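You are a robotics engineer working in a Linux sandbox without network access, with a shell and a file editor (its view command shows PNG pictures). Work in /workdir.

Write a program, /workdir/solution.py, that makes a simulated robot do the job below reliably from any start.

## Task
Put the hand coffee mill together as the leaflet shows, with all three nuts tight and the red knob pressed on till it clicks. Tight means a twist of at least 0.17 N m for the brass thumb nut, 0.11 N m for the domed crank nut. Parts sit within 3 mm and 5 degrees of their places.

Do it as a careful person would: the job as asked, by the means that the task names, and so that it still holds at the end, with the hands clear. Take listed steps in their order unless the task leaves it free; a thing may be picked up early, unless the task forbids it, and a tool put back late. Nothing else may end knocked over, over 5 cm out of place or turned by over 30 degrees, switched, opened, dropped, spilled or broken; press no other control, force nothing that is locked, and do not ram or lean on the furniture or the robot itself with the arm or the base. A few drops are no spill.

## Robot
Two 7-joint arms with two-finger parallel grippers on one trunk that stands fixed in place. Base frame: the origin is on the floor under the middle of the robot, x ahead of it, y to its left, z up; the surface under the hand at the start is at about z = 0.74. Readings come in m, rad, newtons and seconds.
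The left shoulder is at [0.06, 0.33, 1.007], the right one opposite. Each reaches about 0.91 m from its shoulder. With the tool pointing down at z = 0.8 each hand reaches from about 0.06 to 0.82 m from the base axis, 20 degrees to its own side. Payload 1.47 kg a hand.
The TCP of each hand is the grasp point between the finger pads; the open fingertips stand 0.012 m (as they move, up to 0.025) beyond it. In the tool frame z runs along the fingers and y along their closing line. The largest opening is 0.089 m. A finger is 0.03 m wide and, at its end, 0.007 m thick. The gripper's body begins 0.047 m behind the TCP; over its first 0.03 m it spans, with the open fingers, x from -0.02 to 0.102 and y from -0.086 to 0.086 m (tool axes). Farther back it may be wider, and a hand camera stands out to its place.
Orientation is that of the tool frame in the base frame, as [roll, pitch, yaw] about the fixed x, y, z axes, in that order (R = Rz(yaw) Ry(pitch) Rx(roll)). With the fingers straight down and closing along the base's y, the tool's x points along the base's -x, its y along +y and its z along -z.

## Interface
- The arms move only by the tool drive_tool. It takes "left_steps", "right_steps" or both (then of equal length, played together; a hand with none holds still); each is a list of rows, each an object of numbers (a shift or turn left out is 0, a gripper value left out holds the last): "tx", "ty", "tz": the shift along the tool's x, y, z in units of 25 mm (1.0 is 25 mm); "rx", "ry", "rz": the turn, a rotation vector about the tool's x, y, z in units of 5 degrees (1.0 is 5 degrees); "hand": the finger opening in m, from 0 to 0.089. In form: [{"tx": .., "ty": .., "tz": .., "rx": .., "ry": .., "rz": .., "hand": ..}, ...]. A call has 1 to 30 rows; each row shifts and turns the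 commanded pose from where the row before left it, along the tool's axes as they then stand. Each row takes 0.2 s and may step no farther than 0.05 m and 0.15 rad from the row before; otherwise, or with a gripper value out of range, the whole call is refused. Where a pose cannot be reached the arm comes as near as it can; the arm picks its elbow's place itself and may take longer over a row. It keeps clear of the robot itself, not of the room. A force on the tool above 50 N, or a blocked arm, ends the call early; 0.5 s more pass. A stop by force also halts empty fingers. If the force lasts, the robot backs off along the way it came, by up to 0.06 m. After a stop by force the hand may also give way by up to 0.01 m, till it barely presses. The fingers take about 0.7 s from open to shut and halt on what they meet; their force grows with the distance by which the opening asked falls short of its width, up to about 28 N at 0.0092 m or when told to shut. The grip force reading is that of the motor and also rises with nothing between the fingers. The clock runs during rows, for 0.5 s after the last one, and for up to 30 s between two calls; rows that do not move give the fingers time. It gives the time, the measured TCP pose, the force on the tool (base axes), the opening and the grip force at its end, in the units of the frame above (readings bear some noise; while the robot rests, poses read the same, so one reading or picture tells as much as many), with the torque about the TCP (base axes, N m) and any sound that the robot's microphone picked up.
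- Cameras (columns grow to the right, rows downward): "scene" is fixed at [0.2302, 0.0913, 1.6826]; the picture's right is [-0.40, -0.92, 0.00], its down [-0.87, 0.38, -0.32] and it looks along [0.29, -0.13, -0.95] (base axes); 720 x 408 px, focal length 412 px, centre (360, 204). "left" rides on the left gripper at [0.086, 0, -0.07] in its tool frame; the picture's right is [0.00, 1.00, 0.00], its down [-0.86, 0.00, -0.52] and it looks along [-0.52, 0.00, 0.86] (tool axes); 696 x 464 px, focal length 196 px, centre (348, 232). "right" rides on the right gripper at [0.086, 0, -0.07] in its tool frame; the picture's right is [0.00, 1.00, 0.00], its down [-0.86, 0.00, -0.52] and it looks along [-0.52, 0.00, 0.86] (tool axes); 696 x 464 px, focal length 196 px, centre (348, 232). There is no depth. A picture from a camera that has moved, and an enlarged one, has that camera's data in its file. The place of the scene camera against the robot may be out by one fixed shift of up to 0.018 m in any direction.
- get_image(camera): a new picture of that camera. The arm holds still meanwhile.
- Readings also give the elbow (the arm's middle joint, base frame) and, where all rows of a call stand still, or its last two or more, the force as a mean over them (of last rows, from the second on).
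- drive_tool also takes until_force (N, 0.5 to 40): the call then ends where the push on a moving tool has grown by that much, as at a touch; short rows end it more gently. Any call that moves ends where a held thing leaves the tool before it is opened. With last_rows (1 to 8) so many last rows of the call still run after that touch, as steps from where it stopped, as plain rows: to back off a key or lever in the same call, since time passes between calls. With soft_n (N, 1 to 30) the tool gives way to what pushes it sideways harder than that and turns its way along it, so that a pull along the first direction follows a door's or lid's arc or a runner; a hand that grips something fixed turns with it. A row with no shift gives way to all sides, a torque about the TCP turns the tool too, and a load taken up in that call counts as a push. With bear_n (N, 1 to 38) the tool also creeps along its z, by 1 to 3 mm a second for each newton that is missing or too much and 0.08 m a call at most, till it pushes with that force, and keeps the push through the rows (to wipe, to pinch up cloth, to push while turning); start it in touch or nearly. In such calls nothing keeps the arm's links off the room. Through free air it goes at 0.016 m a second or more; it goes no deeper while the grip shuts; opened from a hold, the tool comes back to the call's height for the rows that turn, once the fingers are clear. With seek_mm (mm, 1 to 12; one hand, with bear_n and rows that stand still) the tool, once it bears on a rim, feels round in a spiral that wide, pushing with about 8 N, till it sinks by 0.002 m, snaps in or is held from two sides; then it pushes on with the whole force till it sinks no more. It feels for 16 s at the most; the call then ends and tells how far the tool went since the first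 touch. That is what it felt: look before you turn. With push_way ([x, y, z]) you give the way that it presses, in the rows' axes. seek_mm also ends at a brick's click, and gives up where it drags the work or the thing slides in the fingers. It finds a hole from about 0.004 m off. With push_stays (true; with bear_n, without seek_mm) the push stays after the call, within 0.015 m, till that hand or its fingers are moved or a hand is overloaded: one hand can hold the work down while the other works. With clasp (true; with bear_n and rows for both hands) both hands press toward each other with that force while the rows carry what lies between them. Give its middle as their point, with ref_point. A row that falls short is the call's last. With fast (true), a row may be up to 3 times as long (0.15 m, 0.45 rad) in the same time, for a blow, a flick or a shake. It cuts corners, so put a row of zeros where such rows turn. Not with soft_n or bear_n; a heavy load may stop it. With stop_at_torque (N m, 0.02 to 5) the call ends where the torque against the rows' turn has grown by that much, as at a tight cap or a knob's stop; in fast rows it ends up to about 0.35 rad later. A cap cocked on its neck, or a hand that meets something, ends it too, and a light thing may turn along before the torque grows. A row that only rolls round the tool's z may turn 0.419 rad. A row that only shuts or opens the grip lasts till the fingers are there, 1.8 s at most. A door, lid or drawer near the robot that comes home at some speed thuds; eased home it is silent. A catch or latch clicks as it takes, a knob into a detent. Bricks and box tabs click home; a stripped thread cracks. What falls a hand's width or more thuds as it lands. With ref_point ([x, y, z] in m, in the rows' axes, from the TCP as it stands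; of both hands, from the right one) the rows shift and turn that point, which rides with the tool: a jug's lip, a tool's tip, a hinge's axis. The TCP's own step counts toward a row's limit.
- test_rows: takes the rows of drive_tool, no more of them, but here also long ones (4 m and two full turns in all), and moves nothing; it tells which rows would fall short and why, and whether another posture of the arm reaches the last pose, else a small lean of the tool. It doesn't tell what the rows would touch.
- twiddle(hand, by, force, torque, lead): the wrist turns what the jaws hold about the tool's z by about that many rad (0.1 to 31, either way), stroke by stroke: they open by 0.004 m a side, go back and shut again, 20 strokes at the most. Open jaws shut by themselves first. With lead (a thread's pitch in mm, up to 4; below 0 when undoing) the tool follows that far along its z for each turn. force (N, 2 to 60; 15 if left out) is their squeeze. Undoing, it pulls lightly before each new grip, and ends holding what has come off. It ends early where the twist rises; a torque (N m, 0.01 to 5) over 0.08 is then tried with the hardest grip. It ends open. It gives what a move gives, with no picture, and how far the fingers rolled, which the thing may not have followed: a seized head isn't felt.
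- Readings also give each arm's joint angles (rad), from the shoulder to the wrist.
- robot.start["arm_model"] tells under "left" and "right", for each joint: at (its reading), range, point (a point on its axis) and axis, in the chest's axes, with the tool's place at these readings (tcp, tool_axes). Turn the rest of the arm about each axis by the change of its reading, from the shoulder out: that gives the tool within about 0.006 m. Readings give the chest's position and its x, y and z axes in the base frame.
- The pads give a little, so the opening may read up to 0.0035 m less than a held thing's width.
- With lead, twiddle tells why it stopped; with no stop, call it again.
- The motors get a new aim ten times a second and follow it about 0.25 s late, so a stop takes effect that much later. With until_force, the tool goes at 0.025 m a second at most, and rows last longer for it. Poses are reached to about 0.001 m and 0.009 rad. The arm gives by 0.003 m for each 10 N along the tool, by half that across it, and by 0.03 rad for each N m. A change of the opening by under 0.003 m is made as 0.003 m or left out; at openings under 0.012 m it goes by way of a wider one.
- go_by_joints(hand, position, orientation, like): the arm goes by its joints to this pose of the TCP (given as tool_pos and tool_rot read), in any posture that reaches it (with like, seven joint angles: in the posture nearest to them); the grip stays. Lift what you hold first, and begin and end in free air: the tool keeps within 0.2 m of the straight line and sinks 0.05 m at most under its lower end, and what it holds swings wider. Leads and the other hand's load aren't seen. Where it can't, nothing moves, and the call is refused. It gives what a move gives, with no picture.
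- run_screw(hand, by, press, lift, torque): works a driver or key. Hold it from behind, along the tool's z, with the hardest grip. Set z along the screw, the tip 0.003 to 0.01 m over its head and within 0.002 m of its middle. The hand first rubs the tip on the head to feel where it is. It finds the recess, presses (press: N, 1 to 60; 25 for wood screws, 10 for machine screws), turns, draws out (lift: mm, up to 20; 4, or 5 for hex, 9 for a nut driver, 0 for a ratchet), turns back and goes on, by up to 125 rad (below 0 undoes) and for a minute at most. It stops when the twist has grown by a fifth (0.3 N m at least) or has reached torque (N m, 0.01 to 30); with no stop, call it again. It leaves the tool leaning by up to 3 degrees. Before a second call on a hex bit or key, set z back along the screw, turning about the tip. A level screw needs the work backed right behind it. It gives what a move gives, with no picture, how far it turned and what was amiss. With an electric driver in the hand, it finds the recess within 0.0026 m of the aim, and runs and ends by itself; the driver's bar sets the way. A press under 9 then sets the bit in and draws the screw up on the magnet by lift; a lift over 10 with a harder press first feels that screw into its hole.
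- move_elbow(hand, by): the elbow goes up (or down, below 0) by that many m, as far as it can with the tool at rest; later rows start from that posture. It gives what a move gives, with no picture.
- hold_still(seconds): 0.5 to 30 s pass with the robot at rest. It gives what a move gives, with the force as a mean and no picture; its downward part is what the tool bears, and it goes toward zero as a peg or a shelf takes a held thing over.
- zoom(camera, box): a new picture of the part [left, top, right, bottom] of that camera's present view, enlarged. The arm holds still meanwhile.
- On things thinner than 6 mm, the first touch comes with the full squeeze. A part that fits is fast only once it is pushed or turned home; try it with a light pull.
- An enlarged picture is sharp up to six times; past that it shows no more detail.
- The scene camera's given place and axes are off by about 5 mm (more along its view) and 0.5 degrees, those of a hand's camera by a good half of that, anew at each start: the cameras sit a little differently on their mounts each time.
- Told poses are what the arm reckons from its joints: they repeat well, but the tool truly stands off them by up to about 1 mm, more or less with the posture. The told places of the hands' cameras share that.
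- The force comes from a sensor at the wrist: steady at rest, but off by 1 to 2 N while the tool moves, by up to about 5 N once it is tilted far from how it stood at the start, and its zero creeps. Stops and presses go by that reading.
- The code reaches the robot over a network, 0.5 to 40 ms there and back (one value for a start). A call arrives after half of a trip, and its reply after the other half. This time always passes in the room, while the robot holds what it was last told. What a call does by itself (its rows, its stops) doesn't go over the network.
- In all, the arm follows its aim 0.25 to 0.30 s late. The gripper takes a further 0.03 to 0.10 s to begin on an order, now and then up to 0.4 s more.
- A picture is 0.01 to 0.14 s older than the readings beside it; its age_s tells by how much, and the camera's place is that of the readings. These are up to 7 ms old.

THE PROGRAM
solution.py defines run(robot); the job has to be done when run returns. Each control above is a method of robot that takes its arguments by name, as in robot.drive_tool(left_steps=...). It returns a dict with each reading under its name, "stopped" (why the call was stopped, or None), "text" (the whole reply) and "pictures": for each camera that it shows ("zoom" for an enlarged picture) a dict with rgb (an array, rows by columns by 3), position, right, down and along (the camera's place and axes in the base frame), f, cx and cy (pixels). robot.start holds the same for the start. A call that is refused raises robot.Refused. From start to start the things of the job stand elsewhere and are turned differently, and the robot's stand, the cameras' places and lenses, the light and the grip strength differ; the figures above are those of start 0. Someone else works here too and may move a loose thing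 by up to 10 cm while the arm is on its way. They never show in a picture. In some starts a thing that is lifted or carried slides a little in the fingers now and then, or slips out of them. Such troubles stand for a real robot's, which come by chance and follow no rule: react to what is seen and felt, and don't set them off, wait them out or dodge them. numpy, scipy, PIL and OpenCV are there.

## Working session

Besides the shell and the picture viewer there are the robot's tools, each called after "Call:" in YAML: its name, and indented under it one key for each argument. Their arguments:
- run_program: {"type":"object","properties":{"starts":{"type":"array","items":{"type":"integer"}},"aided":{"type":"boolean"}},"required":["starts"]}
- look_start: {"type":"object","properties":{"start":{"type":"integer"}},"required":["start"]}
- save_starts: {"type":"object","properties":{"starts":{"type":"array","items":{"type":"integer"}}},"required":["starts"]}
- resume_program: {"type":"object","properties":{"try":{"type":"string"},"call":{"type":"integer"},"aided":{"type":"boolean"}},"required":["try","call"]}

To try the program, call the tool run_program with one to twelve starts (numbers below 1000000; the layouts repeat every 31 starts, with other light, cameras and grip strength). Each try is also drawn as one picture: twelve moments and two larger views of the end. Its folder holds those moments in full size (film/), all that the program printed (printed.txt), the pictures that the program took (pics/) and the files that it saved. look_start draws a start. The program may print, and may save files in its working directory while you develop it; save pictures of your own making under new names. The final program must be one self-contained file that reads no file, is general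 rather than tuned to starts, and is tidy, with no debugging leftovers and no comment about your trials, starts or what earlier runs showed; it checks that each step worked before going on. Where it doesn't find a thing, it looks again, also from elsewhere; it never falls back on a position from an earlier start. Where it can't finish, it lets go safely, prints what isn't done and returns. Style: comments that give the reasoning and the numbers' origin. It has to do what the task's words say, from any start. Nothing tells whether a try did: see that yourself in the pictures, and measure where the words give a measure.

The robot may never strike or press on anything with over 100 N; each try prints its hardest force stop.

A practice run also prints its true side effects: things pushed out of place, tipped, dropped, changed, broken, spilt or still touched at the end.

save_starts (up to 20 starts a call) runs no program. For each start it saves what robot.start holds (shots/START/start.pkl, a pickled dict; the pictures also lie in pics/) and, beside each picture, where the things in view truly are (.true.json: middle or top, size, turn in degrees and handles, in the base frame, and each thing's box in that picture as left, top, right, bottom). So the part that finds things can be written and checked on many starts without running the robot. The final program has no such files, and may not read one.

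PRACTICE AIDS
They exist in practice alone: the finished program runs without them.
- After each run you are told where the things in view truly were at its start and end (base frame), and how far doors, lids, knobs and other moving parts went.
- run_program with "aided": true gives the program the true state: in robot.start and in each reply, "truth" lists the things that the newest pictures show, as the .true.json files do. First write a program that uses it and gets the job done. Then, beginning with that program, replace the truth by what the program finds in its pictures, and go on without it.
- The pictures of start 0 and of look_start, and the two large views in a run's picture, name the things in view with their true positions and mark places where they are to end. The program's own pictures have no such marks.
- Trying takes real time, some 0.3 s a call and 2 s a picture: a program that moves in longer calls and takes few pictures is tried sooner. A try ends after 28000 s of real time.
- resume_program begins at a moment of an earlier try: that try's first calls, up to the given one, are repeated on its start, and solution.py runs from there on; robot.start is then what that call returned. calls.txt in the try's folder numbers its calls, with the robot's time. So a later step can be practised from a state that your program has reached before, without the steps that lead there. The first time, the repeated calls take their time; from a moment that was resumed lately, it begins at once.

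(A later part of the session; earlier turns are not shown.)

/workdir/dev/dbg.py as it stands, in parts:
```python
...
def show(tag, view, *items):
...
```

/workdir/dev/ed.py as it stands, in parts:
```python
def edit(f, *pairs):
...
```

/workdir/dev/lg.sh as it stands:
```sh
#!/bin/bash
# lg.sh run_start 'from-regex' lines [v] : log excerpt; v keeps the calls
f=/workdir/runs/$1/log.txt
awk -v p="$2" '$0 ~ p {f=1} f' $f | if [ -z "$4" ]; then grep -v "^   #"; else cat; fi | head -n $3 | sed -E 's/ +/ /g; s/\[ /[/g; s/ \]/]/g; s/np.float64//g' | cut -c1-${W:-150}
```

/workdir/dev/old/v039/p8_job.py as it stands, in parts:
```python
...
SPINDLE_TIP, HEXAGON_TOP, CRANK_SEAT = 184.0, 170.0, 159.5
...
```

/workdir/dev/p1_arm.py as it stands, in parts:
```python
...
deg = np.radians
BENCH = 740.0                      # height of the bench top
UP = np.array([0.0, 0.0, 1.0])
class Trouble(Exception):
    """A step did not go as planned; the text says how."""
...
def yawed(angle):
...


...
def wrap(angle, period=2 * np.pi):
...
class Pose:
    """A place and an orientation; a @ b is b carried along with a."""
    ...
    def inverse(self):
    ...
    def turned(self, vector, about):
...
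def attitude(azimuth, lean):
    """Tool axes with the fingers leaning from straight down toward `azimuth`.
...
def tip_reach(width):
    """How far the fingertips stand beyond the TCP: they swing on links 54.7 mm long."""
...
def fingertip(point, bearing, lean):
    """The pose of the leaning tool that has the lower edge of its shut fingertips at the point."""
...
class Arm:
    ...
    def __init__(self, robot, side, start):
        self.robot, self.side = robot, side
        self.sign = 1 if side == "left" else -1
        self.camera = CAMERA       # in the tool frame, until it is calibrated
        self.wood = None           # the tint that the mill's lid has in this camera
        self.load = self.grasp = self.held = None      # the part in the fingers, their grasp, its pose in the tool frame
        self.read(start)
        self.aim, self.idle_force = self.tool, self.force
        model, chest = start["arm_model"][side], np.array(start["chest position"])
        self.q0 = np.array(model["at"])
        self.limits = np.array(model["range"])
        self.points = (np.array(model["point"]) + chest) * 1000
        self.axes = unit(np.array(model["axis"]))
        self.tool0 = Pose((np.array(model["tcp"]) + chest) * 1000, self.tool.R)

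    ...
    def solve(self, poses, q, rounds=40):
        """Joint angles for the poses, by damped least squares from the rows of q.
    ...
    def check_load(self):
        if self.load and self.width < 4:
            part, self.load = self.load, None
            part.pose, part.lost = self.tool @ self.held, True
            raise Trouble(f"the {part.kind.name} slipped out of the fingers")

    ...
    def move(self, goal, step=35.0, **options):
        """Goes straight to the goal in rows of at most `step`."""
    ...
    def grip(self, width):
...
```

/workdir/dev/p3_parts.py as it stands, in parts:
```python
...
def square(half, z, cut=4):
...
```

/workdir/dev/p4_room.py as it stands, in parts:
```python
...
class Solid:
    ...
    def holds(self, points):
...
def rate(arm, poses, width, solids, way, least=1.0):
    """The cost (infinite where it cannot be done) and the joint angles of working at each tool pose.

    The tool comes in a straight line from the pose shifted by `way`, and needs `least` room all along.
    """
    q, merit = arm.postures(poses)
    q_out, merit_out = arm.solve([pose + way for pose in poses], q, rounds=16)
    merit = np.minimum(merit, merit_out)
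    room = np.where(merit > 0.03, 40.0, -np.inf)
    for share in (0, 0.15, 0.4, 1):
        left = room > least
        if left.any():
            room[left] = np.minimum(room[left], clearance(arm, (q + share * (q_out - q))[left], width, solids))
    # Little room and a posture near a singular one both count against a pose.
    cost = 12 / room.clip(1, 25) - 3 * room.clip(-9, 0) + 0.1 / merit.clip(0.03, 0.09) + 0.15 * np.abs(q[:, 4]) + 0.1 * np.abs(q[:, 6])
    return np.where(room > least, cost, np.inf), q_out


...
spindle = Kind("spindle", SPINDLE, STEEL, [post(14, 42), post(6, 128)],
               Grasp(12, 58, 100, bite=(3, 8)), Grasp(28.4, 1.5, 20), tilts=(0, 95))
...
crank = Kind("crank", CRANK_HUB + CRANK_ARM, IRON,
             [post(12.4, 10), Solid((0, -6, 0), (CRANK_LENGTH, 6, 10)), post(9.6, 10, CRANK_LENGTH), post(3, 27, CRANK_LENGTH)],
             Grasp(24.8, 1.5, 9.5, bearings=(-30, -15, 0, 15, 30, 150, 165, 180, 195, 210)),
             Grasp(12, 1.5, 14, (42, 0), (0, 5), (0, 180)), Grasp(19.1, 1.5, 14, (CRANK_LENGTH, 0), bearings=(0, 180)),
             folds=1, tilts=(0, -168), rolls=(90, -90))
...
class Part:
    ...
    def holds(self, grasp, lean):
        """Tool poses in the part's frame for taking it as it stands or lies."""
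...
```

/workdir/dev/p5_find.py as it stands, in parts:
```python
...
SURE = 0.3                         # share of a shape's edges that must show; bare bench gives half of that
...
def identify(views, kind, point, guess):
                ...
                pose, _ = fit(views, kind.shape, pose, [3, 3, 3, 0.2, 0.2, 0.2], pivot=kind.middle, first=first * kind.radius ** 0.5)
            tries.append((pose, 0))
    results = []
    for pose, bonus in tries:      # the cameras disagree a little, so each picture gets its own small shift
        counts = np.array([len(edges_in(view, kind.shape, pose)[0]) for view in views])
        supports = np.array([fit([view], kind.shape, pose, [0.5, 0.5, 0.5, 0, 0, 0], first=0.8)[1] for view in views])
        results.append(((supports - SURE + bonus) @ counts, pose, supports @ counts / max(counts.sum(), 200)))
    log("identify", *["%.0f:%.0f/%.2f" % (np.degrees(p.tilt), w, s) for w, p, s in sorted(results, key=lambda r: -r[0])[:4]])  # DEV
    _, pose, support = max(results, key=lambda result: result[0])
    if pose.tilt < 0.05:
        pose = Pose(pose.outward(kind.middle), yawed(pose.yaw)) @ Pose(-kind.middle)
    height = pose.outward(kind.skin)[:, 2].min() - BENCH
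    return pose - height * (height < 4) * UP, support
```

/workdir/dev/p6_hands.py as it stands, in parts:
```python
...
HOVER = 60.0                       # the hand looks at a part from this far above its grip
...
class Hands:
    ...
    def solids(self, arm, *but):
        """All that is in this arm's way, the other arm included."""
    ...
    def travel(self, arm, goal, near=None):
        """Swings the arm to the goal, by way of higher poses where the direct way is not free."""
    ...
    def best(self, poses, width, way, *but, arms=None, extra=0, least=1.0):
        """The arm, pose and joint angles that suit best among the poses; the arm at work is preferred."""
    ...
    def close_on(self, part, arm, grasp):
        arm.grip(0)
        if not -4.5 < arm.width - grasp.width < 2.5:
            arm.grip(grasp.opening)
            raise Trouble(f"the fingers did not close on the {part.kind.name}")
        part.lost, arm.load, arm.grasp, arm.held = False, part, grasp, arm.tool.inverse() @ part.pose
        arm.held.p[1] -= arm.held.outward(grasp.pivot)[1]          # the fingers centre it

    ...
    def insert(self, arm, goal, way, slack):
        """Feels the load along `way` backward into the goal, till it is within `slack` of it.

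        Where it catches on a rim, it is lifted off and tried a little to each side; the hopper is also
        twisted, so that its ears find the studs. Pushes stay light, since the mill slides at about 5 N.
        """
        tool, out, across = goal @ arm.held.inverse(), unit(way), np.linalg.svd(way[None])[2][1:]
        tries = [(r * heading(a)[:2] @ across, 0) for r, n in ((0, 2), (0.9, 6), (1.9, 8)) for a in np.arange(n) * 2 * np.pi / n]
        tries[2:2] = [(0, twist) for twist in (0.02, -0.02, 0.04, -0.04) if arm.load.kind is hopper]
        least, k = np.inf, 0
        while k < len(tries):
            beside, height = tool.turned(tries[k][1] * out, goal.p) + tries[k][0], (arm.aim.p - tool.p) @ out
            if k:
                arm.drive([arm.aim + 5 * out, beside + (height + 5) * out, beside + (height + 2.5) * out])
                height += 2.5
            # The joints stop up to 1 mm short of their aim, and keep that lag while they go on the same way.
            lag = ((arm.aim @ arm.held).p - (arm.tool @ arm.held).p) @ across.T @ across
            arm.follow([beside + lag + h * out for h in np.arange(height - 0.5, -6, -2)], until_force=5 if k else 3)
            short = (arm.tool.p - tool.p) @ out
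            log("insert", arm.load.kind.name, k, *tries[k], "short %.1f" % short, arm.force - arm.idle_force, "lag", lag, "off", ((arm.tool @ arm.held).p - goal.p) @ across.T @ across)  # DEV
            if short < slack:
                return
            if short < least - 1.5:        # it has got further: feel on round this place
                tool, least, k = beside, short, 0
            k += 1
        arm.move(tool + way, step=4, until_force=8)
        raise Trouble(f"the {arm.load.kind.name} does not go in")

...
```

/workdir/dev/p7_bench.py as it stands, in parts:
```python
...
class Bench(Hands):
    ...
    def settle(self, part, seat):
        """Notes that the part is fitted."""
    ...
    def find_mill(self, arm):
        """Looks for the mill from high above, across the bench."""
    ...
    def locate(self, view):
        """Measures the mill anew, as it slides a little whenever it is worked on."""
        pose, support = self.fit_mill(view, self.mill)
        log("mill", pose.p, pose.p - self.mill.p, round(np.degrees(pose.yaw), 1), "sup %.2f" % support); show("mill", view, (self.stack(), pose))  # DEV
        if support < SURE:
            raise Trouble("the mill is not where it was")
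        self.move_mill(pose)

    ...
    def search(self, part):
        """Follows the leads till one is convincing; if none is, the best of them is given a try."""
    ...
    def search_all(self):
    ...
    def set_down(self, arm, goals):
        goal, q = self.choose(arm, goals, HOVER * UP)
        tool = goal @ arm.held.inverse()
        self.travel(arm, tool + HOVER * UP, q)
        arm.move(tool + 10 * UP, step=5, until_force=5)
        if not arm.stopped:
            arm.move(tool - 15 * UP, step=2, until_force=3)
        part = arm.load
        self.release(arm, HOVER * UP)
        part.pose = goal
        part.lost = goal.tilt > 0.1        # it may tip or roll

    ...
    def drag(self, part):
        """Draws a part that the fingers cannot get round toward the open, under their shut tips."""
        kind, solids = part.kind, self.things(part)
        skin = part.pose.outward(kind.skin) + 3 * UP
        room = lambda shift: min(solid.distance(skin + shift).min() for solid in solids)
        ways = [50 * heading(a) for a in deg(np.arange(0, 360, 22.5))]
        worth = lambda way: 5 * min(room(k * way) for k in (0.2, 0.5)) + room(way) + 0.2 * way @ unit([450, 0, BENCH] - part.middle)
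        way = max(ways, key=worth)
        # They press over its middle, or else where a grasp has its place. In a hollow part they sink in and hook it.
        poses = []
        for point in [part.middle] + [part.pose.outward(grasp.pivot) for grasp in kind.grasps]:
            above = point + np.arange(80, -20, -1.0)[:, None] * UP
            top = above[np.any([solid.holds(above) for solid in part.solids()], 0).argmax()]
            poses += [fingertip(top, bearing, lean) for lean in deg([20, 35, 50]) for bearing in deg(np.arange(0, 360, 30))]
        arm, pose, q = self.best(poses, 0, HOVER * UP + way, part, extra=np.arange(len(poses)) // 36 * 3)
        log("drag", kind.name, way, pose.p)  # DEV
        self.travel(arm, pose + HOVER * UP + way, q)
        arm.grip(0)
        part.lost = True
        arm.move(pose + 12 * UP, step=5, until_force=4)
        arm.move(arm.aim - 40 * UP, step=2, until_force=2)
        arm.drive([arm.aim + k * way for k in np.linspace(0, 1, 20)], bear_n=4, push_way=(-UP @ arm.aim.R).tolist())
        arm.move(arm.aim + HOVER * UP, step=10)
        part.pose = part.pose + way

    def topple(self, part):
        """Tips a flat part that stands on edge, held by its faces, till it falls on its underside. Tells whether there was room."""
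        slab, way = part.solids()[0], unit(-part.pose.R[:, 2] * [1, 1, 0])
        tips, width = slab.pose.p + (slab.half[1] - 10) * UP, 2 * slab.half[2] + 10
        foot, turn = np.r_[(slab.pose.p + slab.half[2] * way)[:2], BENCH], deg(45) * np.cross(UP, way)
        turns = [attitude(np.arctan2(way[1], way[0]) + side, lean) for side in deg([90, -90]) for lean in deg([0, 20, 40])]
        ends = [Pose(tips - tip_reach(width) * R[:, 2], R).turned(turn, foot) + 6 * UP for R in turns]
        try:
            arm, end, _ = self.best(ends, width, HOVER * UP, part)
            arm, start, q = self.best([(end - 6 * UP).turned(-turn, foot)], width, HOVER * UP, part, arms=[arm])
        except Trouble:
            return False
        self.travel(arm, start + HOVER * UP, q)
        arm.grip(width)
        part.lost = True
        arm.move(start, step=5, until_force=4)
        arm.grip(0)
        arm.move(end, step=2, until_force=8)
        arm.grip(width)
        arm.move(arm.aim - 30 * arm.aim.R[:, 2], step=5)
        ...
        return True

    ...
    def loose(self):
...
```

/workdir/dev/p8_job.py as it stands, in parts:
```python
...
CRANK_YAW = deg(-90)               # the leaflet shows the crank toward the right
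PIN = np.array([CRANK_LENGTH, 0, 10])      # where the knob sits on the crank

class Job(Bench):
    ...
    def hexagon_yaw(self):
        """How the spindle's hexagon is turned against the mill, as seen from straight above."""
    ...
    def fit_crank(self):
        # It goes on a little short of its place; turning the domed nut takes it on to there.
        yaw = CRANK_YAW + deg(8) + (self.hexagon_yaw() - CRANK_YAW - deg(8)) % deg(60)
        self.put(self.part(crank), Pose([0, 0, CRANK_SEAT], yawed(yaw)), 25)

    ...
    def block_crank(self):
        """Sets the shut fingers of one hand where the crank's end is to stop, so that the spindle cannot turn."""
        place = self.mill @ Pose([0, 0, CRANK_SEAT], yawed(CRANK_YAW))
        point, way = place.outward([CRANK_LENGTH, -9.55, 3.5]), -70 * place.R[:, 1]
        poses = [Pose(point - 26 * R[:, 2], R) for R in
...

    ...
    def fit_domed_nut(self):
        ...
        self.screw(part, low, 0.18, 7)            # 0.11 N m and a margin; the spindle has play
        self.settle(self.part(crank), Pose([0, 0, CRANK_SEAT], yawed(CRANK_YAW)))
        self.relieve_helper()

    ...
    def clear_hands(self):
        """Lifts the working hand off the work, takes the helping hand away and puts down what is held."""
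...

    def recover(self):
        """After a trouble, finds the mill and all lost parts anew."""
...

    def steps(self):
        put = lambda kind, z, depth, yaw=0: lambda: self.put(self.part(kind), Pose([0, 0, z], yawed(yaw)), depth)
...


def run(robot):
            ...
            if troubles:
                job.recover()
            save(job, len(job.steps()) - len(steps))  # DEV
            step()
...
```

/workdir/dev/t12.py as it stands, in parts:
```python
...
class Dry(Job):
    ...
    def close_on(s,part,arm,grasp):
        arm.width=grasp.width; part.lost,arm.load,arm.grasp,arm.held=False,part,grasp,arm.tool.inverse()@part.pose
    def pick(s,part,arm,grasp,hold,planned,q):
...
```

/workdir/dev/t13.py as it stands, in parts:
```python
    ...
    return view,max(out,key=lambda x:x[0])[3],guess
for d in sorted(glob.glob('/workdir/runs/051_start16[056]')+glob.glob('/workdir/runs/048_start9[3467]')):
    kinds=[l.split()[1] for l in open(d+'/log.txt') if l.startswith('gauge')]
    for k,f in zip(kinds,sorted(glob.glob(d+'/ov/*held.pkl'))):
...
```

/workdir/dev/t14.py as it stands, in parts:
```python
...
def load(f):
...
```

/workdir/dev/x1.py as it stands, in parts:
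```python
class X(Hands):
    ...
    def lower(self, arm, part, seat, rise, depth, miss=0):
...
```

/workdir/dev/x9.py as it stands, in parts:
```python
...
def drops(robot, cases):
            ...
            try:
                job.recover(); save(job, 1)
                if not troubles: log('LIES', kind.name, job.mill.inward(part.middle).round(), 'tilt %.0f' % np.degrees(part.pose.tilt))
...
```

```bash
cd /workdir; W=200 dev/lg.sh 051_start159 '^LIES crank' 34 v; W=150 dev/lg.sh 051_start157 '^LIES drawer \\[-138' 40
```

```text
LIES crank [-212. -179. 11.] tilt 90
 #285 t793.6 r go_by 0 p[487.5 -166.4 833.4] F[0.2, -1.2, 1.1] M[0.04, 0.03, 0.04] w88.0
 #286 t795.0 r drive 1 p[487.1 -166.5 833.1] F[0.2, -1.4, 1.4] M[0.02, 0.04, 0.06] w20.0
 #287 t798.0 r drive 12 {'until_force': 4} p[487. -166.5 773.6] F[0.2, -1.3, 1.4] M[0.02, 0.04, 0.06] w20.0
 #288 t798.9 r drive 1 p[487. -166.5 773.7] F[0.1, -1.1, 1.5] M[0.02, 0.03, 0.05] w11.2
 #289 t803.5 r drive 13 {'until_force': 8} p[462.5 -161.2 773.7] F[0.2, -1.8, 1.6] M[0.01, 0.17, 0.19] w10.8
 T crank arm [483. -109. 752.] 77.0 [102. 25. 27.]
 #290 t804.5 r drive 1 p[462.8 -160.8 774.1] F[0.2, -2.4, 1.9] M[0.05, 0.18, 0.22] w19.6
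 T crank arm [486. -110. 751.] 75.0 [102. 25. 27.]
 #291 t806.2 r drive 6 p[442.3 -176. 790.4] F[0.0, -2.2, 1.8] M[0.04, 0.18, 0.21] w19.6
 T crank arm [488. -110. 751.] 75.0 [102. 25. 27.]
 #292 t809.0 r drive 6 p[442.6 -176.3 850.3] F[0.0, -1.9, 2.2] M[0.0, 0.21, 0.19] w19.6
 #293 t811.2 r drive 7 p[487. -166. 853.4] F[0.2, -1.2, 1.3] M[0.03, 0.05, 0.05] w19.6
 #294 t814.3 r go_by 0 p[467.9 -114.3 967.] F[0.0, -0.6, 0.8] M[0.07, 0.05, 0.03] w19.6
 #295 t815.7 r drive 1 p[468. -114.2 967.] F[-0.2, -0.8, 1.0] M[0.12, 0.05, 0.06] w88.8
search crank 0.51 [489. -111. 752.] 0.42 [499. -114. 754.] 0.40 [688. -376. 752.] 0.35 [680. -359. 752.]
 #297 t820.9 r go_by 0 p[451.3 -100.3 901.2] F[-0.3, -0.7, 1.1] M[0.13, 0.02, 0.04] w88.8
 #299 t825.1 r go_by 0 p[374.5 -260.6 901.2] F[0.2, -0.9, 1.0] M[0.08, 0.07, 0.07] w88.8
 #301 t829.0 r go_by 0 p[300.1 -110.8 901.2] F[-0.1, -0.8, 0.8] M[0.11, 0.03, 0.05] w88.8
identify 90:255/0.53 93:226/0.56 89:169/0.57 90:152/0.49
inspect crank [489.11 -110.85 751.76] tilt 90 sup 0.53 colour 0.99
plan crank inf None
plan crank inf None
drag crank [-35.36 35.36 0.] [493.44 -113.35 860.44]
 #303 t860.7 r go_by 0 p[458. -77.4 920.5] F[-0.5, -0.1, 0.9] M[0.04, -0.05, 0.02] w88.8
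 #304 t862.1 r drive 1 p[457.9 -77.6 920.5] F[-0.2, -0.2, 0.7] M[0.04, -0.02, 0.01] w0.0
 #305 t865.5 r drive 14 {'until_force': 4} p[494.2 -112.9 872.6] F[-0.3, -0.2, 0.3] M[0.04, -0.03, 0.02] w0.0
 #306 t870.1 r drive 20 {'until_force': 2} p[494.5 -112.9 832.5] F[-0.3, 0.1, 0.6] M[0.03, -0.03, 0.01] w0.0
 #307 t874.7 r drive 20 {'bear_n': 4, 'push_way': [-0.34, 0.0, 0.94]} p[458. -76.6 808.2] F[-0.2, 0.0, 0.6] M[0.04, -0.02, -0.01] w0.0
 #308 t876.5 r drive 6 p[458. -77.4 868.3] F[-0.3, 0.0, 0.4] M[0.02, -0.02, 0.0] w0.0
 #309 t878.0 r go_by 0 p[413.8 -75.5 966.2] F[-0.1, -0.7, 0.9] M[0.12, 0.05, 0.05] w0.0
 #310 t879.4 r drive 1 p[414.4 -75.2 966.5] F[-0.1, -0.5, 1.1] M[0.08, 0.06, 0.03] w88.8
search crank 0.42 [488. -111. 752.] 0.41 [498. -114. 754.] 0.36 [673. -17. 752.] 0.36 [701. -9. 752.]
 #312 t885.2 r go_by 0 p[450.2 -100.3 900.9] F[-0.2, -0.5, 0.9] M[0.09, 0.03, 0.03] w88.8
LIES drawer [-138. -5. 32.] tilt 90
plan drawer inf None
plan drawer inf None
drag drawer [19.13 -46.19 0.] [531.15 -35.86 829.52]
 T grounds drawer [549. -84. 771.] 88.0 [65. 111. 39.]
search drawer 0.48 [551. -86. 773.] 0.48 [550. -101. 773.] 0.47 [598. -62. 844.] 0.42 [486. -372. 773.]
identify 90:208/0.63 90:205/0.59 90:134/0.47 90:72/0.38
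inspect drawer [550.24 -84.87 771.79] tilt 90 sup 0.63 colour 0.73
plan drawer inf None
plan drawer inf None
drag drawer [-35.36 35.36 0.] [554.57 -87.37 829.47]
 T grounds drawer [519. -53. 771.] 108.0 [65. 111. 39.]
 T crank arm [494. -31. 753.] -86.0 [102. 25. 27.]
search drawer 0.50 [520. -47. 773.] 0.49 [522. -69. 773.] 0.39 [621. -24. 844.] 0.39 [671. -24. 844.]
identify 90:167/0.62 90:95/0.43 88:49/0.43 180:47/0.39
inspect drawer [520.36 -52.39 771.34] tilt 90 sup 0.62 colour 0.87
plan drawer inf None
plan drawer inf None
drag drawer [50. 0. 0.] [520.36 -47.4 829.02]
 T grounds drawer [548. -53. 775.] 8.0 [65. 111. 39.]
 T grounds drawer [560. -50. 768.] 6.0 [65. 111. 39.]
search drawer 0.68 [562. -35. 759.] 0.59 [562. -51. 759.] 0.52 [610. -57. 858.] 0.50 [558. -51. 759.]
identify 15:504/0.87 17:168/0.48 15:150/0.46 172:122/0.56
inspect drawer [561.71 -51.3 767.29] tilt 15 sup 0.87 colour 0.91
plan drawer inf None
plan drawer inf None
plan drawer inf None
drag drawer [-19.13 46.19 0.] [566.03 -48.81 810.97]
 T grounds drawer [537. -19. 759.] -5.0 [65. 111. 39.]
 T crank arm [483. -31. 753.] -100.0 [102. 25. 27.]
search drawer 0.57 [539. -19. 759.] 0.54 [544. -5. 759.] 0.52 [545. -33. 773.] 0.51 [549. -10. 796.]
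identify 0:551/0.88 1:514/0.88 0:346/0.64 4:216/0.54
inspect drawer [538.69 -19.48 759.] tilt 0 sup 0.88 colour 0.93
plan drawer inf None
plan drawer inf None
plan drawer inf None
drag drawer [0. 50. 0.] [536.1 -19.48 801.99]
 T grounds drawer [539. 5. 759.] -4.0 [65. 111. 39.]
search drawer 0.68 [540. 5. 759.] 0.62 [540. 4. 759.] 0.57 [541. 20. 759.] 0.50 [546. -5. 773.]
identify 0:558/0.89 0:531/0.90 0:310/0.60 1:261/0.58
```

```bash
cd /workdir; grep -H -E '^(TIGHT domed|crank at)' runs/051_start1{55,60,62,64,65,66}/log.txt | sed 's/runs\/051_//; s/\/log.txt//' | cut -c1-140; for k in 155 162; do tail -n 30 runs/051_start$k/printed.txt | grep -iE 'spindle|crank|box' | cut -c1-260; done
```

```text
start155:TIGHT domed nut begin [-125.0, -91.0, -101.0, -92.0]
start155:TIGHT domed nut thr 0.07 STOP hand -2 M 0.01 [-127.0, -91.0, -103.0, -93.0]
start155:TIGHT domed nut thr 0.11 STOP hand -2 M 0.03 [-128.0, -91.0, -104.0, -93.0]
start155:TIGHT domed nut thr 0.15 STOP hand -3 M 0.07 [-130.0, -91.0, -106.0, -94.0]
start155:TIGHT domed nut thr 0.19 STOP hand -14 M 0.06 [-134.0, -91.0, -110.0, -95.0]
start155:TIGHT domed nut thr 0.23 none hand -28 M 0.14 [-144.0, -91.0, -120.0, -95.0]
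start155:crank at -94.1471271786723 [ -0.08  -0.32 159.5 ] sup 0.68
start155:crank at -94.51263198119052 [ -0.23  -0.7  159.5 ] sup 0.52
start155:crank at -90.54976689991753 [ -0.29  -0.55 159.5 ] sup 0.56
start160:TIGHT domed nut begin [64.0, -90.0, -101.0, -92.0]
start160:TIGHT domed nut thr 0.07 STOP hand -2 M 0.02 [62.0, -90.0, -103.0, -92.0]
start160:TIGHT domed nut thr 0.11 STOP hand -2 M 0.02 [61.0, -90.0, -104.0, -93.0]
start160:TIGHT domed nut thr 0.15 STOP hand -4 M 0.01 [59.0, -90.0, -106.0, -94.0]
start160:TIGHT domed nut thr 0.19 STOP hand -4 M 0.08 [58.0, -90.0, -107.0, -95.0]
start160:TIGHT domed nut thr 0.23 STOP hand -12 M 0.06 [52.0, -90.0, -113.0, -96.0]
start160:crank at -93.94106989966114 [  0.11   0.18 159.5 ] sup 0.65
start160:crank at -95.28347447930196 [  0.13  -1.32 159.5 ] sup 0.38
start160:crank at -89.59605672805407 [  0.5    0.44 159.5 ] sup 0.41
start162:TIGHT domed nut begin [-167.0, -92.0, -102.0, -93.0]
start162:TIGHT domed nut thr 0.07 STOP hand -1 M 0.03 [-168.0, -92.0, -103.0, -93.0]
start162:TIGHT domed nut thr 0.11 STOP hand -4 M -0.01 [-171.0, -92.0, -106.0, -94.0]
start162:TIGHT domed nut thr 0.15 STOP hand -3 M 0.01 [-172.0, -92.0, -106.0, -95.0]
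start162:TIGHT domed nut thr 0.19 none hand -28 M 0.10 [175.0, -92.0, -119.0, -95.0]
start162:TIGHT domed nut thr 0.23 none hand -28 M 0.01 [172.0, -92.0, -123.0, -95.0]
start162:crank at -94.59676764109271 [  0.32  -0.27 159.5 ] sup 0.60
start162:crank at -95.83879240948968 [  0.39  -0.29 159.5 ] sup 0.39
start162:crank at -89.64375558871447 [  0.39   0.14 159.5 ] sup 0.38
start164:TIGHT domed nut begin [112.0, -90.0, -100.0, -91.0]
start164:TIGHT domed nut thr 0.07 STOP hand -2 M 0.02 [110.0, -90.0, -102.0, -91.0]
start164:TIGHT domed nut thr 0.11 STOP hand -3 M 0.02 [108.0, -90.0, -104.0, -92.0]
start164:TIGHT domed nut thr 0.15 STOP hand -3 M 0.03 [106.0, -90.0, -106.0, -93.0]
start164:TIGHT domed nut thr 0.19 STOP hand -5 M 0.11 [104.0, -90.0, -107.0, -94.0]
start164:TIGHT domed nut thr 0.23 STOP hand -9 M 0.02 [100.0, -90.0, -111.0, -95.0]
start164:crank at -93.88866068441693 [ -0.4   -0.28 159.5 ] sup 0.75
start164:crank at -94.28305750072106 [  0.05  -1.   159.5 ] sup 0.51
start164:crank at -89.73929645959865 [  0.27  -0.18 159.5 ] sup 0.52
start165:TIGHT domed nut begin [169.0, -91.0, -162.0, -93.0]
start165:TIGHT domed nut thr 0.07 STOP hand -2 M -0.02 [168.0, -91.0, -163.0, -93.0]
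start165:TIGHT domed nut thr 0.11 STOP hand -15 M 0.03 [164.0, -91.0, -167.0, -94.0]
start165:TIGHT domed nut thr 0.15 STOP hand -16 M 0.05 [163.0, -91.0, -168.0, -95.0]
start165:TIGHT domed nut thr 0.19 STOP hand -23 M 0.08 [160.0, -91.0, -171.0, -96.0]
start165:TIGHT domed nut thr 0.23 STOP hand -26 M 0.03 [158.0, -91.0, -172.0, -96.0]
start165:crank at -94.75119214624578 [  0.02  -0.08 159.5 ] sup 0.65
start165:crank at -94.92649866949827 [ -0.04  -0.13 159.5 ] sup 0.78
start165:crank at -96.10562068288394 [ -0.2   -0.87 159.5 ] sup 0.40
start165:crank at -89.88491341747088 [ -0.03   0.03 159.5 ] sup 0.37
start166:TIGHT domed nut begin [-37.0, -91.0, -101.0, -92.0]
start166:TIGHT domed nut thr 0.07 STOP hand -2 M 0.00 [-39.0, -91.0, -103.0, -93.0]
start166:TIGHT domed nut thr 0.11 STOP hand -3 M 0.02 [-41.0, -91.0, -104.0, -93.0]
start166:TIGHT domed nut thr 0.15 STOP hand -4 M 0.04 [-43.0, -91.0, -107.0, -94.0]
start166:TIGHT domed nut thr 0.19 STOP hand -6 M 0.09 [-45.0, -91.0, -109.0, -95.0]
start166:TIGHT domed nut thr 0.23 STOP hand -9 M 0.10 [-49.0, -91.0, -113.0, -96.0]
start166:crank at -93.83350857909531 [  0.51  -0.27 159.5 ] sup 0.81
start166:crank at -94.14598523902815 [ -0.16  -0.32 159.5 ] sup 0.38
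start166:crank at -90.72021187069846 [  0.08  -0.35 159.5 ] sup 0.47
```

```bash
cd /workdir/dev; mkdir -p old/v051; cp p[1-8]_*.py old/v051/; cat > /tmp/e1.py <<'EOF'
from ed import edit
edit('p1_arm.py', ("""        if self.load and self.width < 4:
""", """        if self.load and (self.width < 4 or "left the tool" in (self.stopped or "")):
"""))
edit('p5_find.py', ("""    _, pose, support = max(results, key=lambda result: result[0])
""", """    _, pose, support = max(results, key=lambda result: result[0], default=(0, guess, 0))
"""))
edit('p6_hands.py', ("""        if support < SURE:
            raise Trouble(f"the {kind.name} sits badly in the fingers")
""", """        # How far the spindle's plain shaft has slid does not show. At worst it hangs by its tip, 45 mm lower.
        if arm.grasp is spindle.grasps[0] and (pose is not fits[0][0] or support < SURE or arm.width < 11.3):
            arm.held = arm.held @ Pose(-45 * UP)
            raise Trouble("the spindle has slid in the fingers")
        if support < SURE:
            raise Trouble(f"the {kind.name} sits badly in the fingers")
"""), ("""            if short < slack:
                return
""", """            if short < slack:
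                return
            if short > np.linalg.norm(way):
                raise Trouble(f"the {arm.load.kind.name} meets something before its place")
"""))
edit('p7_bench.py', ("""            arm.move(tool - 15 * UP, step=2, until_force=3)
""", """            arm.move(tool - 50 * UP, step=2, until_force=3)
"""), ("""            top = above[np.any([solid.holds(above) for solid in part.solids()], 0).argmax()]
            poses += [fingertip(top, bearing, lean) for lean in deg([20, 35, 50]) for bearing in deg(np.arange(0, 360, 30))]
""", """            for top in above[np.any([solid.holds(above) for solid in part.solids()], 0)][:1]:
                poses += [fingertip(top, bearing, lean) for lean in deg([20, 35, 50]) for bearing in deg(np.arange(0, 360, 30))]
"""))
edit('p8_job.py', ("""PIN = np.array(""", """# Tightening takes up the 6 degrees of play between spindle and crank. So the crank is stopped that much
# short of its place, and turning it on to there leaves both square.
STOP_YAW = CRANK_YAW + deg(6)
PIN = np.array("""), ("""        # It goes on a little short of its place; turning the domed nut takes it on to there.
        yaw = CRANK_YAW + deg(8) + (self.hexagon_yaw() - CRANK_YAW - deg(8)) % deg(60)
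""", """        # It goes on a little short of where it will be stopped; turning the domed nut takes it on to there.
        yaw = STOP_YAW + deg(8) + (self.hexagon_yaw() - STOP_YAW - deg(8)) % deg(60)
"""), ("""        place = self.mill @ Pose([0, 0, CRANK_SEAT], yawed(CRANK_YAW))
""", """        place = self.mill @ Pose([0, 0, CRANK_SEAT], yawed(STOP_YAW))
"""), ("""        self.settle(self.part(crank), Pose([0, 0, CRANK_SEAT], yawed(CRANK_YAW)))
""", """        self.settle(self.part(crank), Pose([0, 0, CRANK_SEAT], yawed(STOP_YAW)))
"""), (("    def recover(self):", "    def steps(self):"), '''    def recover(self, doubt):
        """After a trouble, finds the mill and all lost parts anew; in `doubt`, also the parts that lay round the hand."""
        near = [part for part in self.loose() if doubt and self.busy and np.linalg.norm(part.middle - self.busy.tool.p) < 150]
        self.clear_hands()
        if self.parts:
            self.find_mill(self.busy or self.arms[1])
            self.search_all()
            for part in near:
                part.lost = True
                self.search(part)

'''), ("""                job.recover()
""", """                job.recover(doubt=troubles == 3)
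"""))
EOF
PYTHONPATH=/workdir/dev python3 /tmp/e1.py; cat ed.py; grep -n -A14 'def recover' p8_job.py; cd /workdir; for f in runs/0{46,48,51}*_start*/log.txt; do grep -B1 -m1 '^gauge spindle' $f | head -1 | grep -oE ' w[0-9.]+'; done | tr '\n' ' '; grep -h -B3 '^gauge spindle' runs/0{46,48,51}*_start*/log.txt | grep -oE ' w[0-9.]+' | sort | uniq -c
```

```text
def edit(f, *pairs):
    f='/workdir/dev/'+f; s=open(f).read()
    for a,b in pairs:
        if isinstance(a,tuple):
            assert s.count(a[0])==1,(f,a,s.count(a[0])); i=s.index(a[0]); j=s.index(a[1],i) if a[1] else len(s); s=s[:i]+b+s[j:]
        else:
            assert s.count(a)==1,(f,a,s.count(a)); s=s.replace(a,b)
    open(f,'w').write(s)
324:    def recover(self, doubt):
325-        """After a trouble, finds the mill and all lost parts anew; in `doubt`, also the parts that lay round the hand."""
326-        near = [part for part in self.loose() if doubt and self.busy and np.linalg.norm(part.middle - self.busy.tool.p) < 150]
327-        self.clear_hands()
328-        if self.parts:
329-            self.find_mill(self.busy or self.arms[1])
330-            self.search_all()
331-            for part in near:
332-                part.lost = True
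333-                self.search(part)
334-
335-    def steps(self):
336-        put = lambda kind, z, depth, yaw=0: lambda: self.put(self.part(kind), Pose([0, 0, z], yawed(yaw)), depth)
337-        return [("find the mill and its parts", self.survey),
338-                ("lead the drawer into its slot", self.enter_drawer),
      1  w10.0
      2  w11.1
      5  w11.5
      5  w11.6
     22  w11.9
     37  w12.0
      6  w12.1
```

```bash
cd /workdir; grep -H -B5 '^gauge spindle' runs/0{46,48,51}*_start*/log.txt | grep -E ' w11.[56]' | sed -E 's/ +/ /g; s/runs\///; s/\/log.txt//' | cut -c1-130; grep -B4 '^gauge spindle' runs/051_start165/log.txt | grep -oE '#[0-9]+|  ?w[0-9.]+' | tr '\n' ' '
```

```text
046_start98- #132 t315.2 r drive 1 p[ 664. -277.5 840.2] F[-0.5, 0.7, 0.4] M[-0.08, -0.02, -0.05] w11.5
046_start98- #133 t316.8 r drive 5 p[ 663.1 -277.8 900.4] F[-0.4, 0.8, -2.2] M[-0.08, -0.02, -0.04] w11.5
046_start98- #135 t320.3 r go_by 0 p[615.7 -57.1 991.7] F[-0.8, 0.8, -2.2] M[-0.12, -0.08, -0.09] w11.5
046_start98- #136 t321.4 r go_by 0 p[629.2 -50.4 940.8] F[-0.8, 1.0, -2.1] M[-0.14, -0.07, -0.11] w11.5
048_start93- #101 t182.2 r go_by 0 p[615.5 -58.2 991. ] F[0.1, -0.4, -2.4] M[0.04, 0.02, 0.03] w11.5
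048_start93- #102 t183.1 r go_by 0 p[629.7 -50.8 942.1] F[0.0, -0.4, -1.8] M[0.04, 0.02, 0.04] w11.5
048_start95- #119 t193.9 r go_by 0 p[616.7 -57.3 992.3] F[-0.6, 0.2, -2.6] M[0.0, -0.05, -0.05] w11.5
048_start95- #120 t194.8 r go_by 0 p[630. -50.8 942.3] F[-0.6, 0.4, -3.0] M[0.0, -0.1, -0.05] w11.5
051_start158- #658 t1643.2 l drive 5 p[616.8 226. 831.7] F[-0.5, 1.4, 1.5] M[-0.01, 0.09, -0.03] w11.6 hardest press of base, trun
051_start158- #740 t1807.9 r drive 5 p[ 407.9 -224.6 830.8] F[1.0, -0.8, -2.4] M[0.16, 0.2, 0.08] w11.6 hardest press of base, tru
051_start165- #330 t580.5 r drive 1 p[350.1 126.9 828.5] F[0.3, 0.2, 0.0] M[-0.08, 0.05, 0.0] w11.6
051_start165- #331 t582.1 r drive 5 p[349.6 127.1 888.7] F[0.3, 0.4, -2.4] M[-0.08, 0.04, 0.01] w11.6
051_start165- #333 t586.5 r go_by 0 p[669.7 -11.8 992.8] F[0.0, 0.4, -2.0] M[-0.11, 0.03, -0.05] w11.6
051_start165- #334 t588.2 r go_by 0 p[683.2 -4.9 943.6] F[-0.1, 0.4, -1.9] M[-0.1, 0.02, -0.05] w11.6
#158  w11.9 #159  w10.0 #178  w11.9 #179  w11.1 #181  w11.1 #182  w11.1 #302  w11.9 #303  w11.9 #330  w11.6 #331  w11.6 #333  w11.6 #334  w11.6 
```

```bash
cd /workdir; grep -l 'hardest press' runs/0{4,5}*_start*/log.txt; grep -B3 -m1 'hardest press' runs/051_start158/log.txt | sed -E 's/ +/ /g' | cut -c1-400; tail -n 22 runs/051_start158/printed.txt | cut -c1-250 | head -8
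```

```text
runs/041_start32/log.txt
runs/041_start33/log.txt
runs/041_start36/log.txt
runs/041_start41/log.txt
runs/051_start158/log.txt
 #241 t520.5 r drive 1 p[418.7 -59.7 841. ] F[-0.6, 0.1, -0.3] M[0.05, -0.01, -0.02] w19.6
 #242 t523.5 r drive 12 {'until_force': 4} p[419.1 -59.5 781.9] F[-0.4, 0.6, -0.4] M[0.0, 0.01, 0.02] w19.6
 #243 t524.5 r drive 1 p[419.2 -59.5 781.9] F[-0.3, 0.7, -0.4] M[0.01, 0.02, 0.02] w9.9
 #244 t526.6 r drive 16 {'until_force': 8} p[416.4 -57.5 793.1] F[-0.1, 0.6, -0.7] M[0.0, 0.0, 0.02] w9.9 the right wrist leant on something, up to 51 N hardest press of base, trunk or arm so far: 48 N stops so far: 1 stopped in row 9 (right hand): the arm was blocked (hand on something outside); the commanded pose is now the measured one
```

```bash
cd /workdir; grep -B14 -A8 -m1 'hardest press' runs/051_start158/log.txt | sed -E 's/ +/ /g' | cut -c1-170; grep -E '^ *(24[0-5])\b' runs/051_start158/calls.txt | cut -c1-600; ls runs/051_start158/*.pkl; cat runs/051_start158/printed.txt | cut -c1-300 | tail
```

```text
 #229 t477.1 r drive 1 p[421. -34.4 774.5] F[-0.4, -0.7, -0.6] M[0.1, -0.02, -0.01] w41.2
 #230 t478.5 r drive 4 p[420.5 -34.6 834.2] F[-0.3, -0.4, -0.9] M[0.03, 0.0, -0.01] w41.2
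 #231 t481.1 r go_by 0 p[368. -47.4 966.6] F[0.4, -0.4, 0.2] M[0.07, 0.05, 0.03] w41.2
 #232 t482.2 r drive 1 p[368. -47.3 966.7] F[0.6, -0.5, 0.2] M[0.09, 0.07, 0.03] w88.8
search collar 0.27 [414. 39. 756.]
 #234 t485.9 r go_by 0 p[367.5 -47.7 858. ] F[0.4, -0.7, 0.0] M[0.11, 0.02, 0.04] w88.8
 #236 t487.5 r go_by 0 p[217.4 -47.5 858.4] F[0.5, -0.8, -0.2] M[0.12, 0.02, 0.05] w88.8
 #238 t489.0 r go_by 0 p[ 285. -155.2 857.7] F[0.7, -0.7, 0.1] M[0.08, 0.07, 0.02] w88.8
identify 90:190/0.65 90:172/0.65 90:168/0.67 90:165/0.62
inspect collar [407.5 -47.61 756.02] tilt 90 sup 0.65 colour 0.84
 #240 t519.1 r go_by 0 p[418.8 -59.6 841.1] F[-0.3, 0.2, -0.4] M[0.05, 0.04, 0.0] w88.8
 #241 t520.5 r drive 1 p[418.7 -59.7 841. ] F[-0.6, 0.1, -0.3] M[0.05, -0.01, -0.02] w19.6
 #242 t523.5 r drive 12 {'until_force': 4} p[419.1 -59.5 781.9] F[-0.4, 0.6, -0.4] M[0.0, 0.01, 0.02] w19.6
 #243 t524.5 r drive 1 p[419.2 -59.5 781.9] F[-0.3, 0.7, -0.4] M[0.01, 0.02, 0.02] w9.9
 #244 t526.6 r drive 16 {'until_force': 8} p[416.4 -57.5 793.1] F[-0.1, 0.6, -0.7] M[0.0, 0.0, 0.02] w9.9 the right wrist leant on something, up to 51 N hardest press of 
 T brass spacer collar [411. -38. 768.] -175.0 [32. 32. 10.]
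 #245 t527.6 r drive 1 p[416.8 -57.5 793.3] F[-0.3, 0.7, -0.2] M[0.0, 0.0, 0.02] w19.6 the right wrist leant on something, up to 5 N hardest press of base, trunk or arm s
 T brass spacer collar [427. -17. 745.] 75.0 [32. 32. 10.]
 #246 t529.4 r drive 6 p[424.4 -77.1 815.6] F[0.1, 0.7, -0.4] M[0.02, 0.05, 0.05] w19.6 the right wrist leant on something, up to 6 N hardest press of base, trunk or arm 
 #247 t531.2 r drive 6 p[424.7 -77. 875. ] F[-0.1, 0.7, -0.7] M[0.05, 0.04, 0.03] w19.6 the right wrist leant on something, up to 6 N hardest press of base, trunk or arm 
 #248 t532.5 r drive 3 p[419.6 -59.4 860.9] F[-0.3, 0.3, -0.7] M[0.06, 0.05, 0.0] w19.6 hardest press of base, trunk or arm so far: 48 N stops so far: 1
 #249 t537.6 r go_by 0 p[368.3 -48.2 966.7] F[0.5, -0.5, 0.0] M[0.08, 0.03, 0.03] w19.6 hardest press of base, trunk or arm so far: 48 N stops so far: 1
 #250 t539.0 r drive 1 p[368.1 -47.5 966.7] F[0.3, -0.6, -0.1] M[0.1, 0.01, 0.03] w88.8 hardest press of base, trunk or arm so far: 48 N stops so far: 1
240 519.1 s go_by_joints
241 520.5 s drive_tool
242 523.5 s drive_tool
243 524.5 s drive_tool
244 526.6 s drive_tool
245 527.6 s drive_tool
runs/051_start158/state_155.pkl
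runs/051_start158/state_201.pkl
runs/051_start158/state_337.pkl
runs/051_start158/state_341.pkl
runs/051_start158/state_344.pkl
runs/051_start158/state_39.pkl
runs/051_start158/state_468.pkl
runs/051_start158/state_488.pkl
runs/051_start158/state_650.pkl
runs/051_start158/state_72.pkl
runs/051_start158/state_730.pkl
```

```bash
cd /workdir/dev; cat > /tmp/e2.py <<'EOF'
from ed import edit
edit('p1_arm.py', ("""        self.load = self.grasp = self.held = None      # the part in the fingers, their grasp, its pose in the tool frame
""", """        self.load = self.grasp = self.held = None      # the part in the fingers, their grasp, its pose in the tool frame
        self.first_width = None    # the opening when they took it
"""))
edit('p6_hands.py', ("or arm.width < 11.3):", "or arm.width < arm.first_width - 0.6):"),
 ("""        part.lost, arm.load, arm.grasp, arm.held = False, part, grasp, arm.tool.inverse() @ part.pose
""", """        part.lost, arm.load, arm.grasp, arm.first_width = False, part, grasp, arm.width
        arm.held = arm.tool.inverse() @ part.pose
"""))
edit('p4_room.py', ("""    The tool comes in a straight line from the pose shifted by `way`, and needs `least` room all along.
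""", """    The tool comes from the pose moved by `way` (a shift, or a Pose for a turn), and needs `least` room all along.
"""), ("""    q_out, merit_out = arm.solve([pose + way for pose in poses], q, rounds=16)
""", """    q_out, merit_out = arm.solve([way @ pose if isinstance(way, Pose) else pose + way for pose in poses], q, rounds=16)
"""))
edit('p7_bench.py', (("        foot, turn = np.r_[(slab.pose.p", "        self.travel(arm, start + HOVER * UP, q)\n        arm.grip(width)"),
'''        foot = np.r_[(slab.pose.p + slab.half[2] * way)[:2], BENCH]
        roll = Pose([0, 0, 0]).turned(deg(50) * np.cross(UP, way), foot) + 6 * UP
        bearing = wrap(np.arctan2(way[1], way[0]) + np.pi / 2, np.pi)      # of the two, the one that points away from the robot
        ends = [roll @ Pose(tips - tip_reach(width) * R[:, 2], R) for R in (attitude(bearing, lean) for lean in deg([0, 20, 40]))]
        try:
            arm, end, q = self.best(ends, width, roll.inverse(), part)
        except Trouble:
            return False
        start = roll.inverse() @ end
'''))
EOF
PYTHONPATH=/workdir/dev python3 /tmp/e2.py; sed -i 's/job.recover(); save(job, 1)/job.recover(False); save(job, 1)/' x9.py; sed -i 's/arm.width=grasp.width; part.lost/arm.width=arm.first_width=grasp.width; part.lost/' t12.py; (timeout 500 python3 t12.py 0 6 cran,cove,coll & timeout 500 python3 t12.py 6 12 cran,cove,coll & timeout 500 python3 t12.py 12 18 cran,cove,coll & timeout 500 python3 t12.py 18 24 cran,cove,coll & wait) 2>&1 | cut -c1-200; nproc
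```

```text
12 crank [-112.  -92.   22.] tilt 168 pick:cran19 HAND pick:cran25 ok 25s
13 cover [ 45. 106.  30.] tilt 90 topple0 pick:cove60 topple1 pick:cove60 ok 15s
14 collar [-75.  25.  90.] tilt 0 pick:coll32 ok 12s
18 crank [ 81.  22. 107.] tilt 168 pick:cran25 pick:cran12 pick:cran25 ok 56s
0 crank [-136. -156.   12.] tilt 90 topple0 drag topple0 drag topple0 drag topple0 drag topple0 drag topple0 drag topple0 drag topple0 drag FAIL the fingers cannot get at the crank 56s
1 cover [  75. -121.    6.] tilt 0 pick:cove60 ok 5s
6 crank [  -9. -128.   12.] tilt 90 topple0 drag topple0 drag topple0 drag topple0 drag topple0 drag topple0 drag topple0 drag topple0 drag FAIL the fingers cannot get at the crank 65s
19 cover [-123.  142.    5.] tilt 0 pick:cove60 ok 10s
2 collar [-127.  107.   16.] tilt 90 topple1 pick:coll32 ok 12s
7 cover [58. 94. 30.] tilt 90 topple0 pick:cove60 topple1 pick:cove60 ok 17s
15 crank [-78. 162.  22.] tilt 168 pick:cran19 HAND pick:cran25 ok 30s
20 collar [ -77. -129.   16.] tilt 90 topple0 pick:coll32 topple0 pick:coll32 topple1 pick:coll32 ok 20s
8 collar [-187.   -7.    5.] tilt 0 pick:coll32 ok 9s
16 cover [ -86. -138.   30.] tilt 90 topple0 pick:cove60 topple1 pick:cove60 ok 13s
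3 crank [-147.  102.   12.] tilt 90 topple0 drag topple0 drag topple1 FAIL the left arm has no free way to [447. 204. 832.] 31s
17 collar [-170.   20.   16.] tilt 90 topple0 pick:coll32 topple0 pick:coll32 topple1 pick:coll32 ok 17s
4 cover [-61. 162.  30.] tilt 90 topple0 pick:cove60 topple1 pick:cove60 ok 9s
9 crank [-131.   35.   22.] tilt 168 pick:cran19 HAND pick:cran25 ok 31s
5 collar [-203.  -40.   16.] tilt 90 topple0 pick:coll32 topple1 pick:coll32 ok 8s
10 cover [-156.  112.   30.] tilt 90 topple1 pick:cove60 ok 6s
11 collar [-174.  146.    5.] tilt 0 pick:coll32 ok 3s
21 crank [-24. 163.  12.] tilt 90 topple0 drag topple0 drag topple0 drag topple0 drag topple0 drag topple0 drag topple0 drag topple0 drag FAIL the fingers cannot get at the crank 49s
22 cover [-158. -140.   30.] tilt 90 topple0 pick:cove60 topple1 pick:cove60 ok 4s
23 collar [ -21. -126.    5.] tilt 0 pick:coll32 ok 2s
2
```

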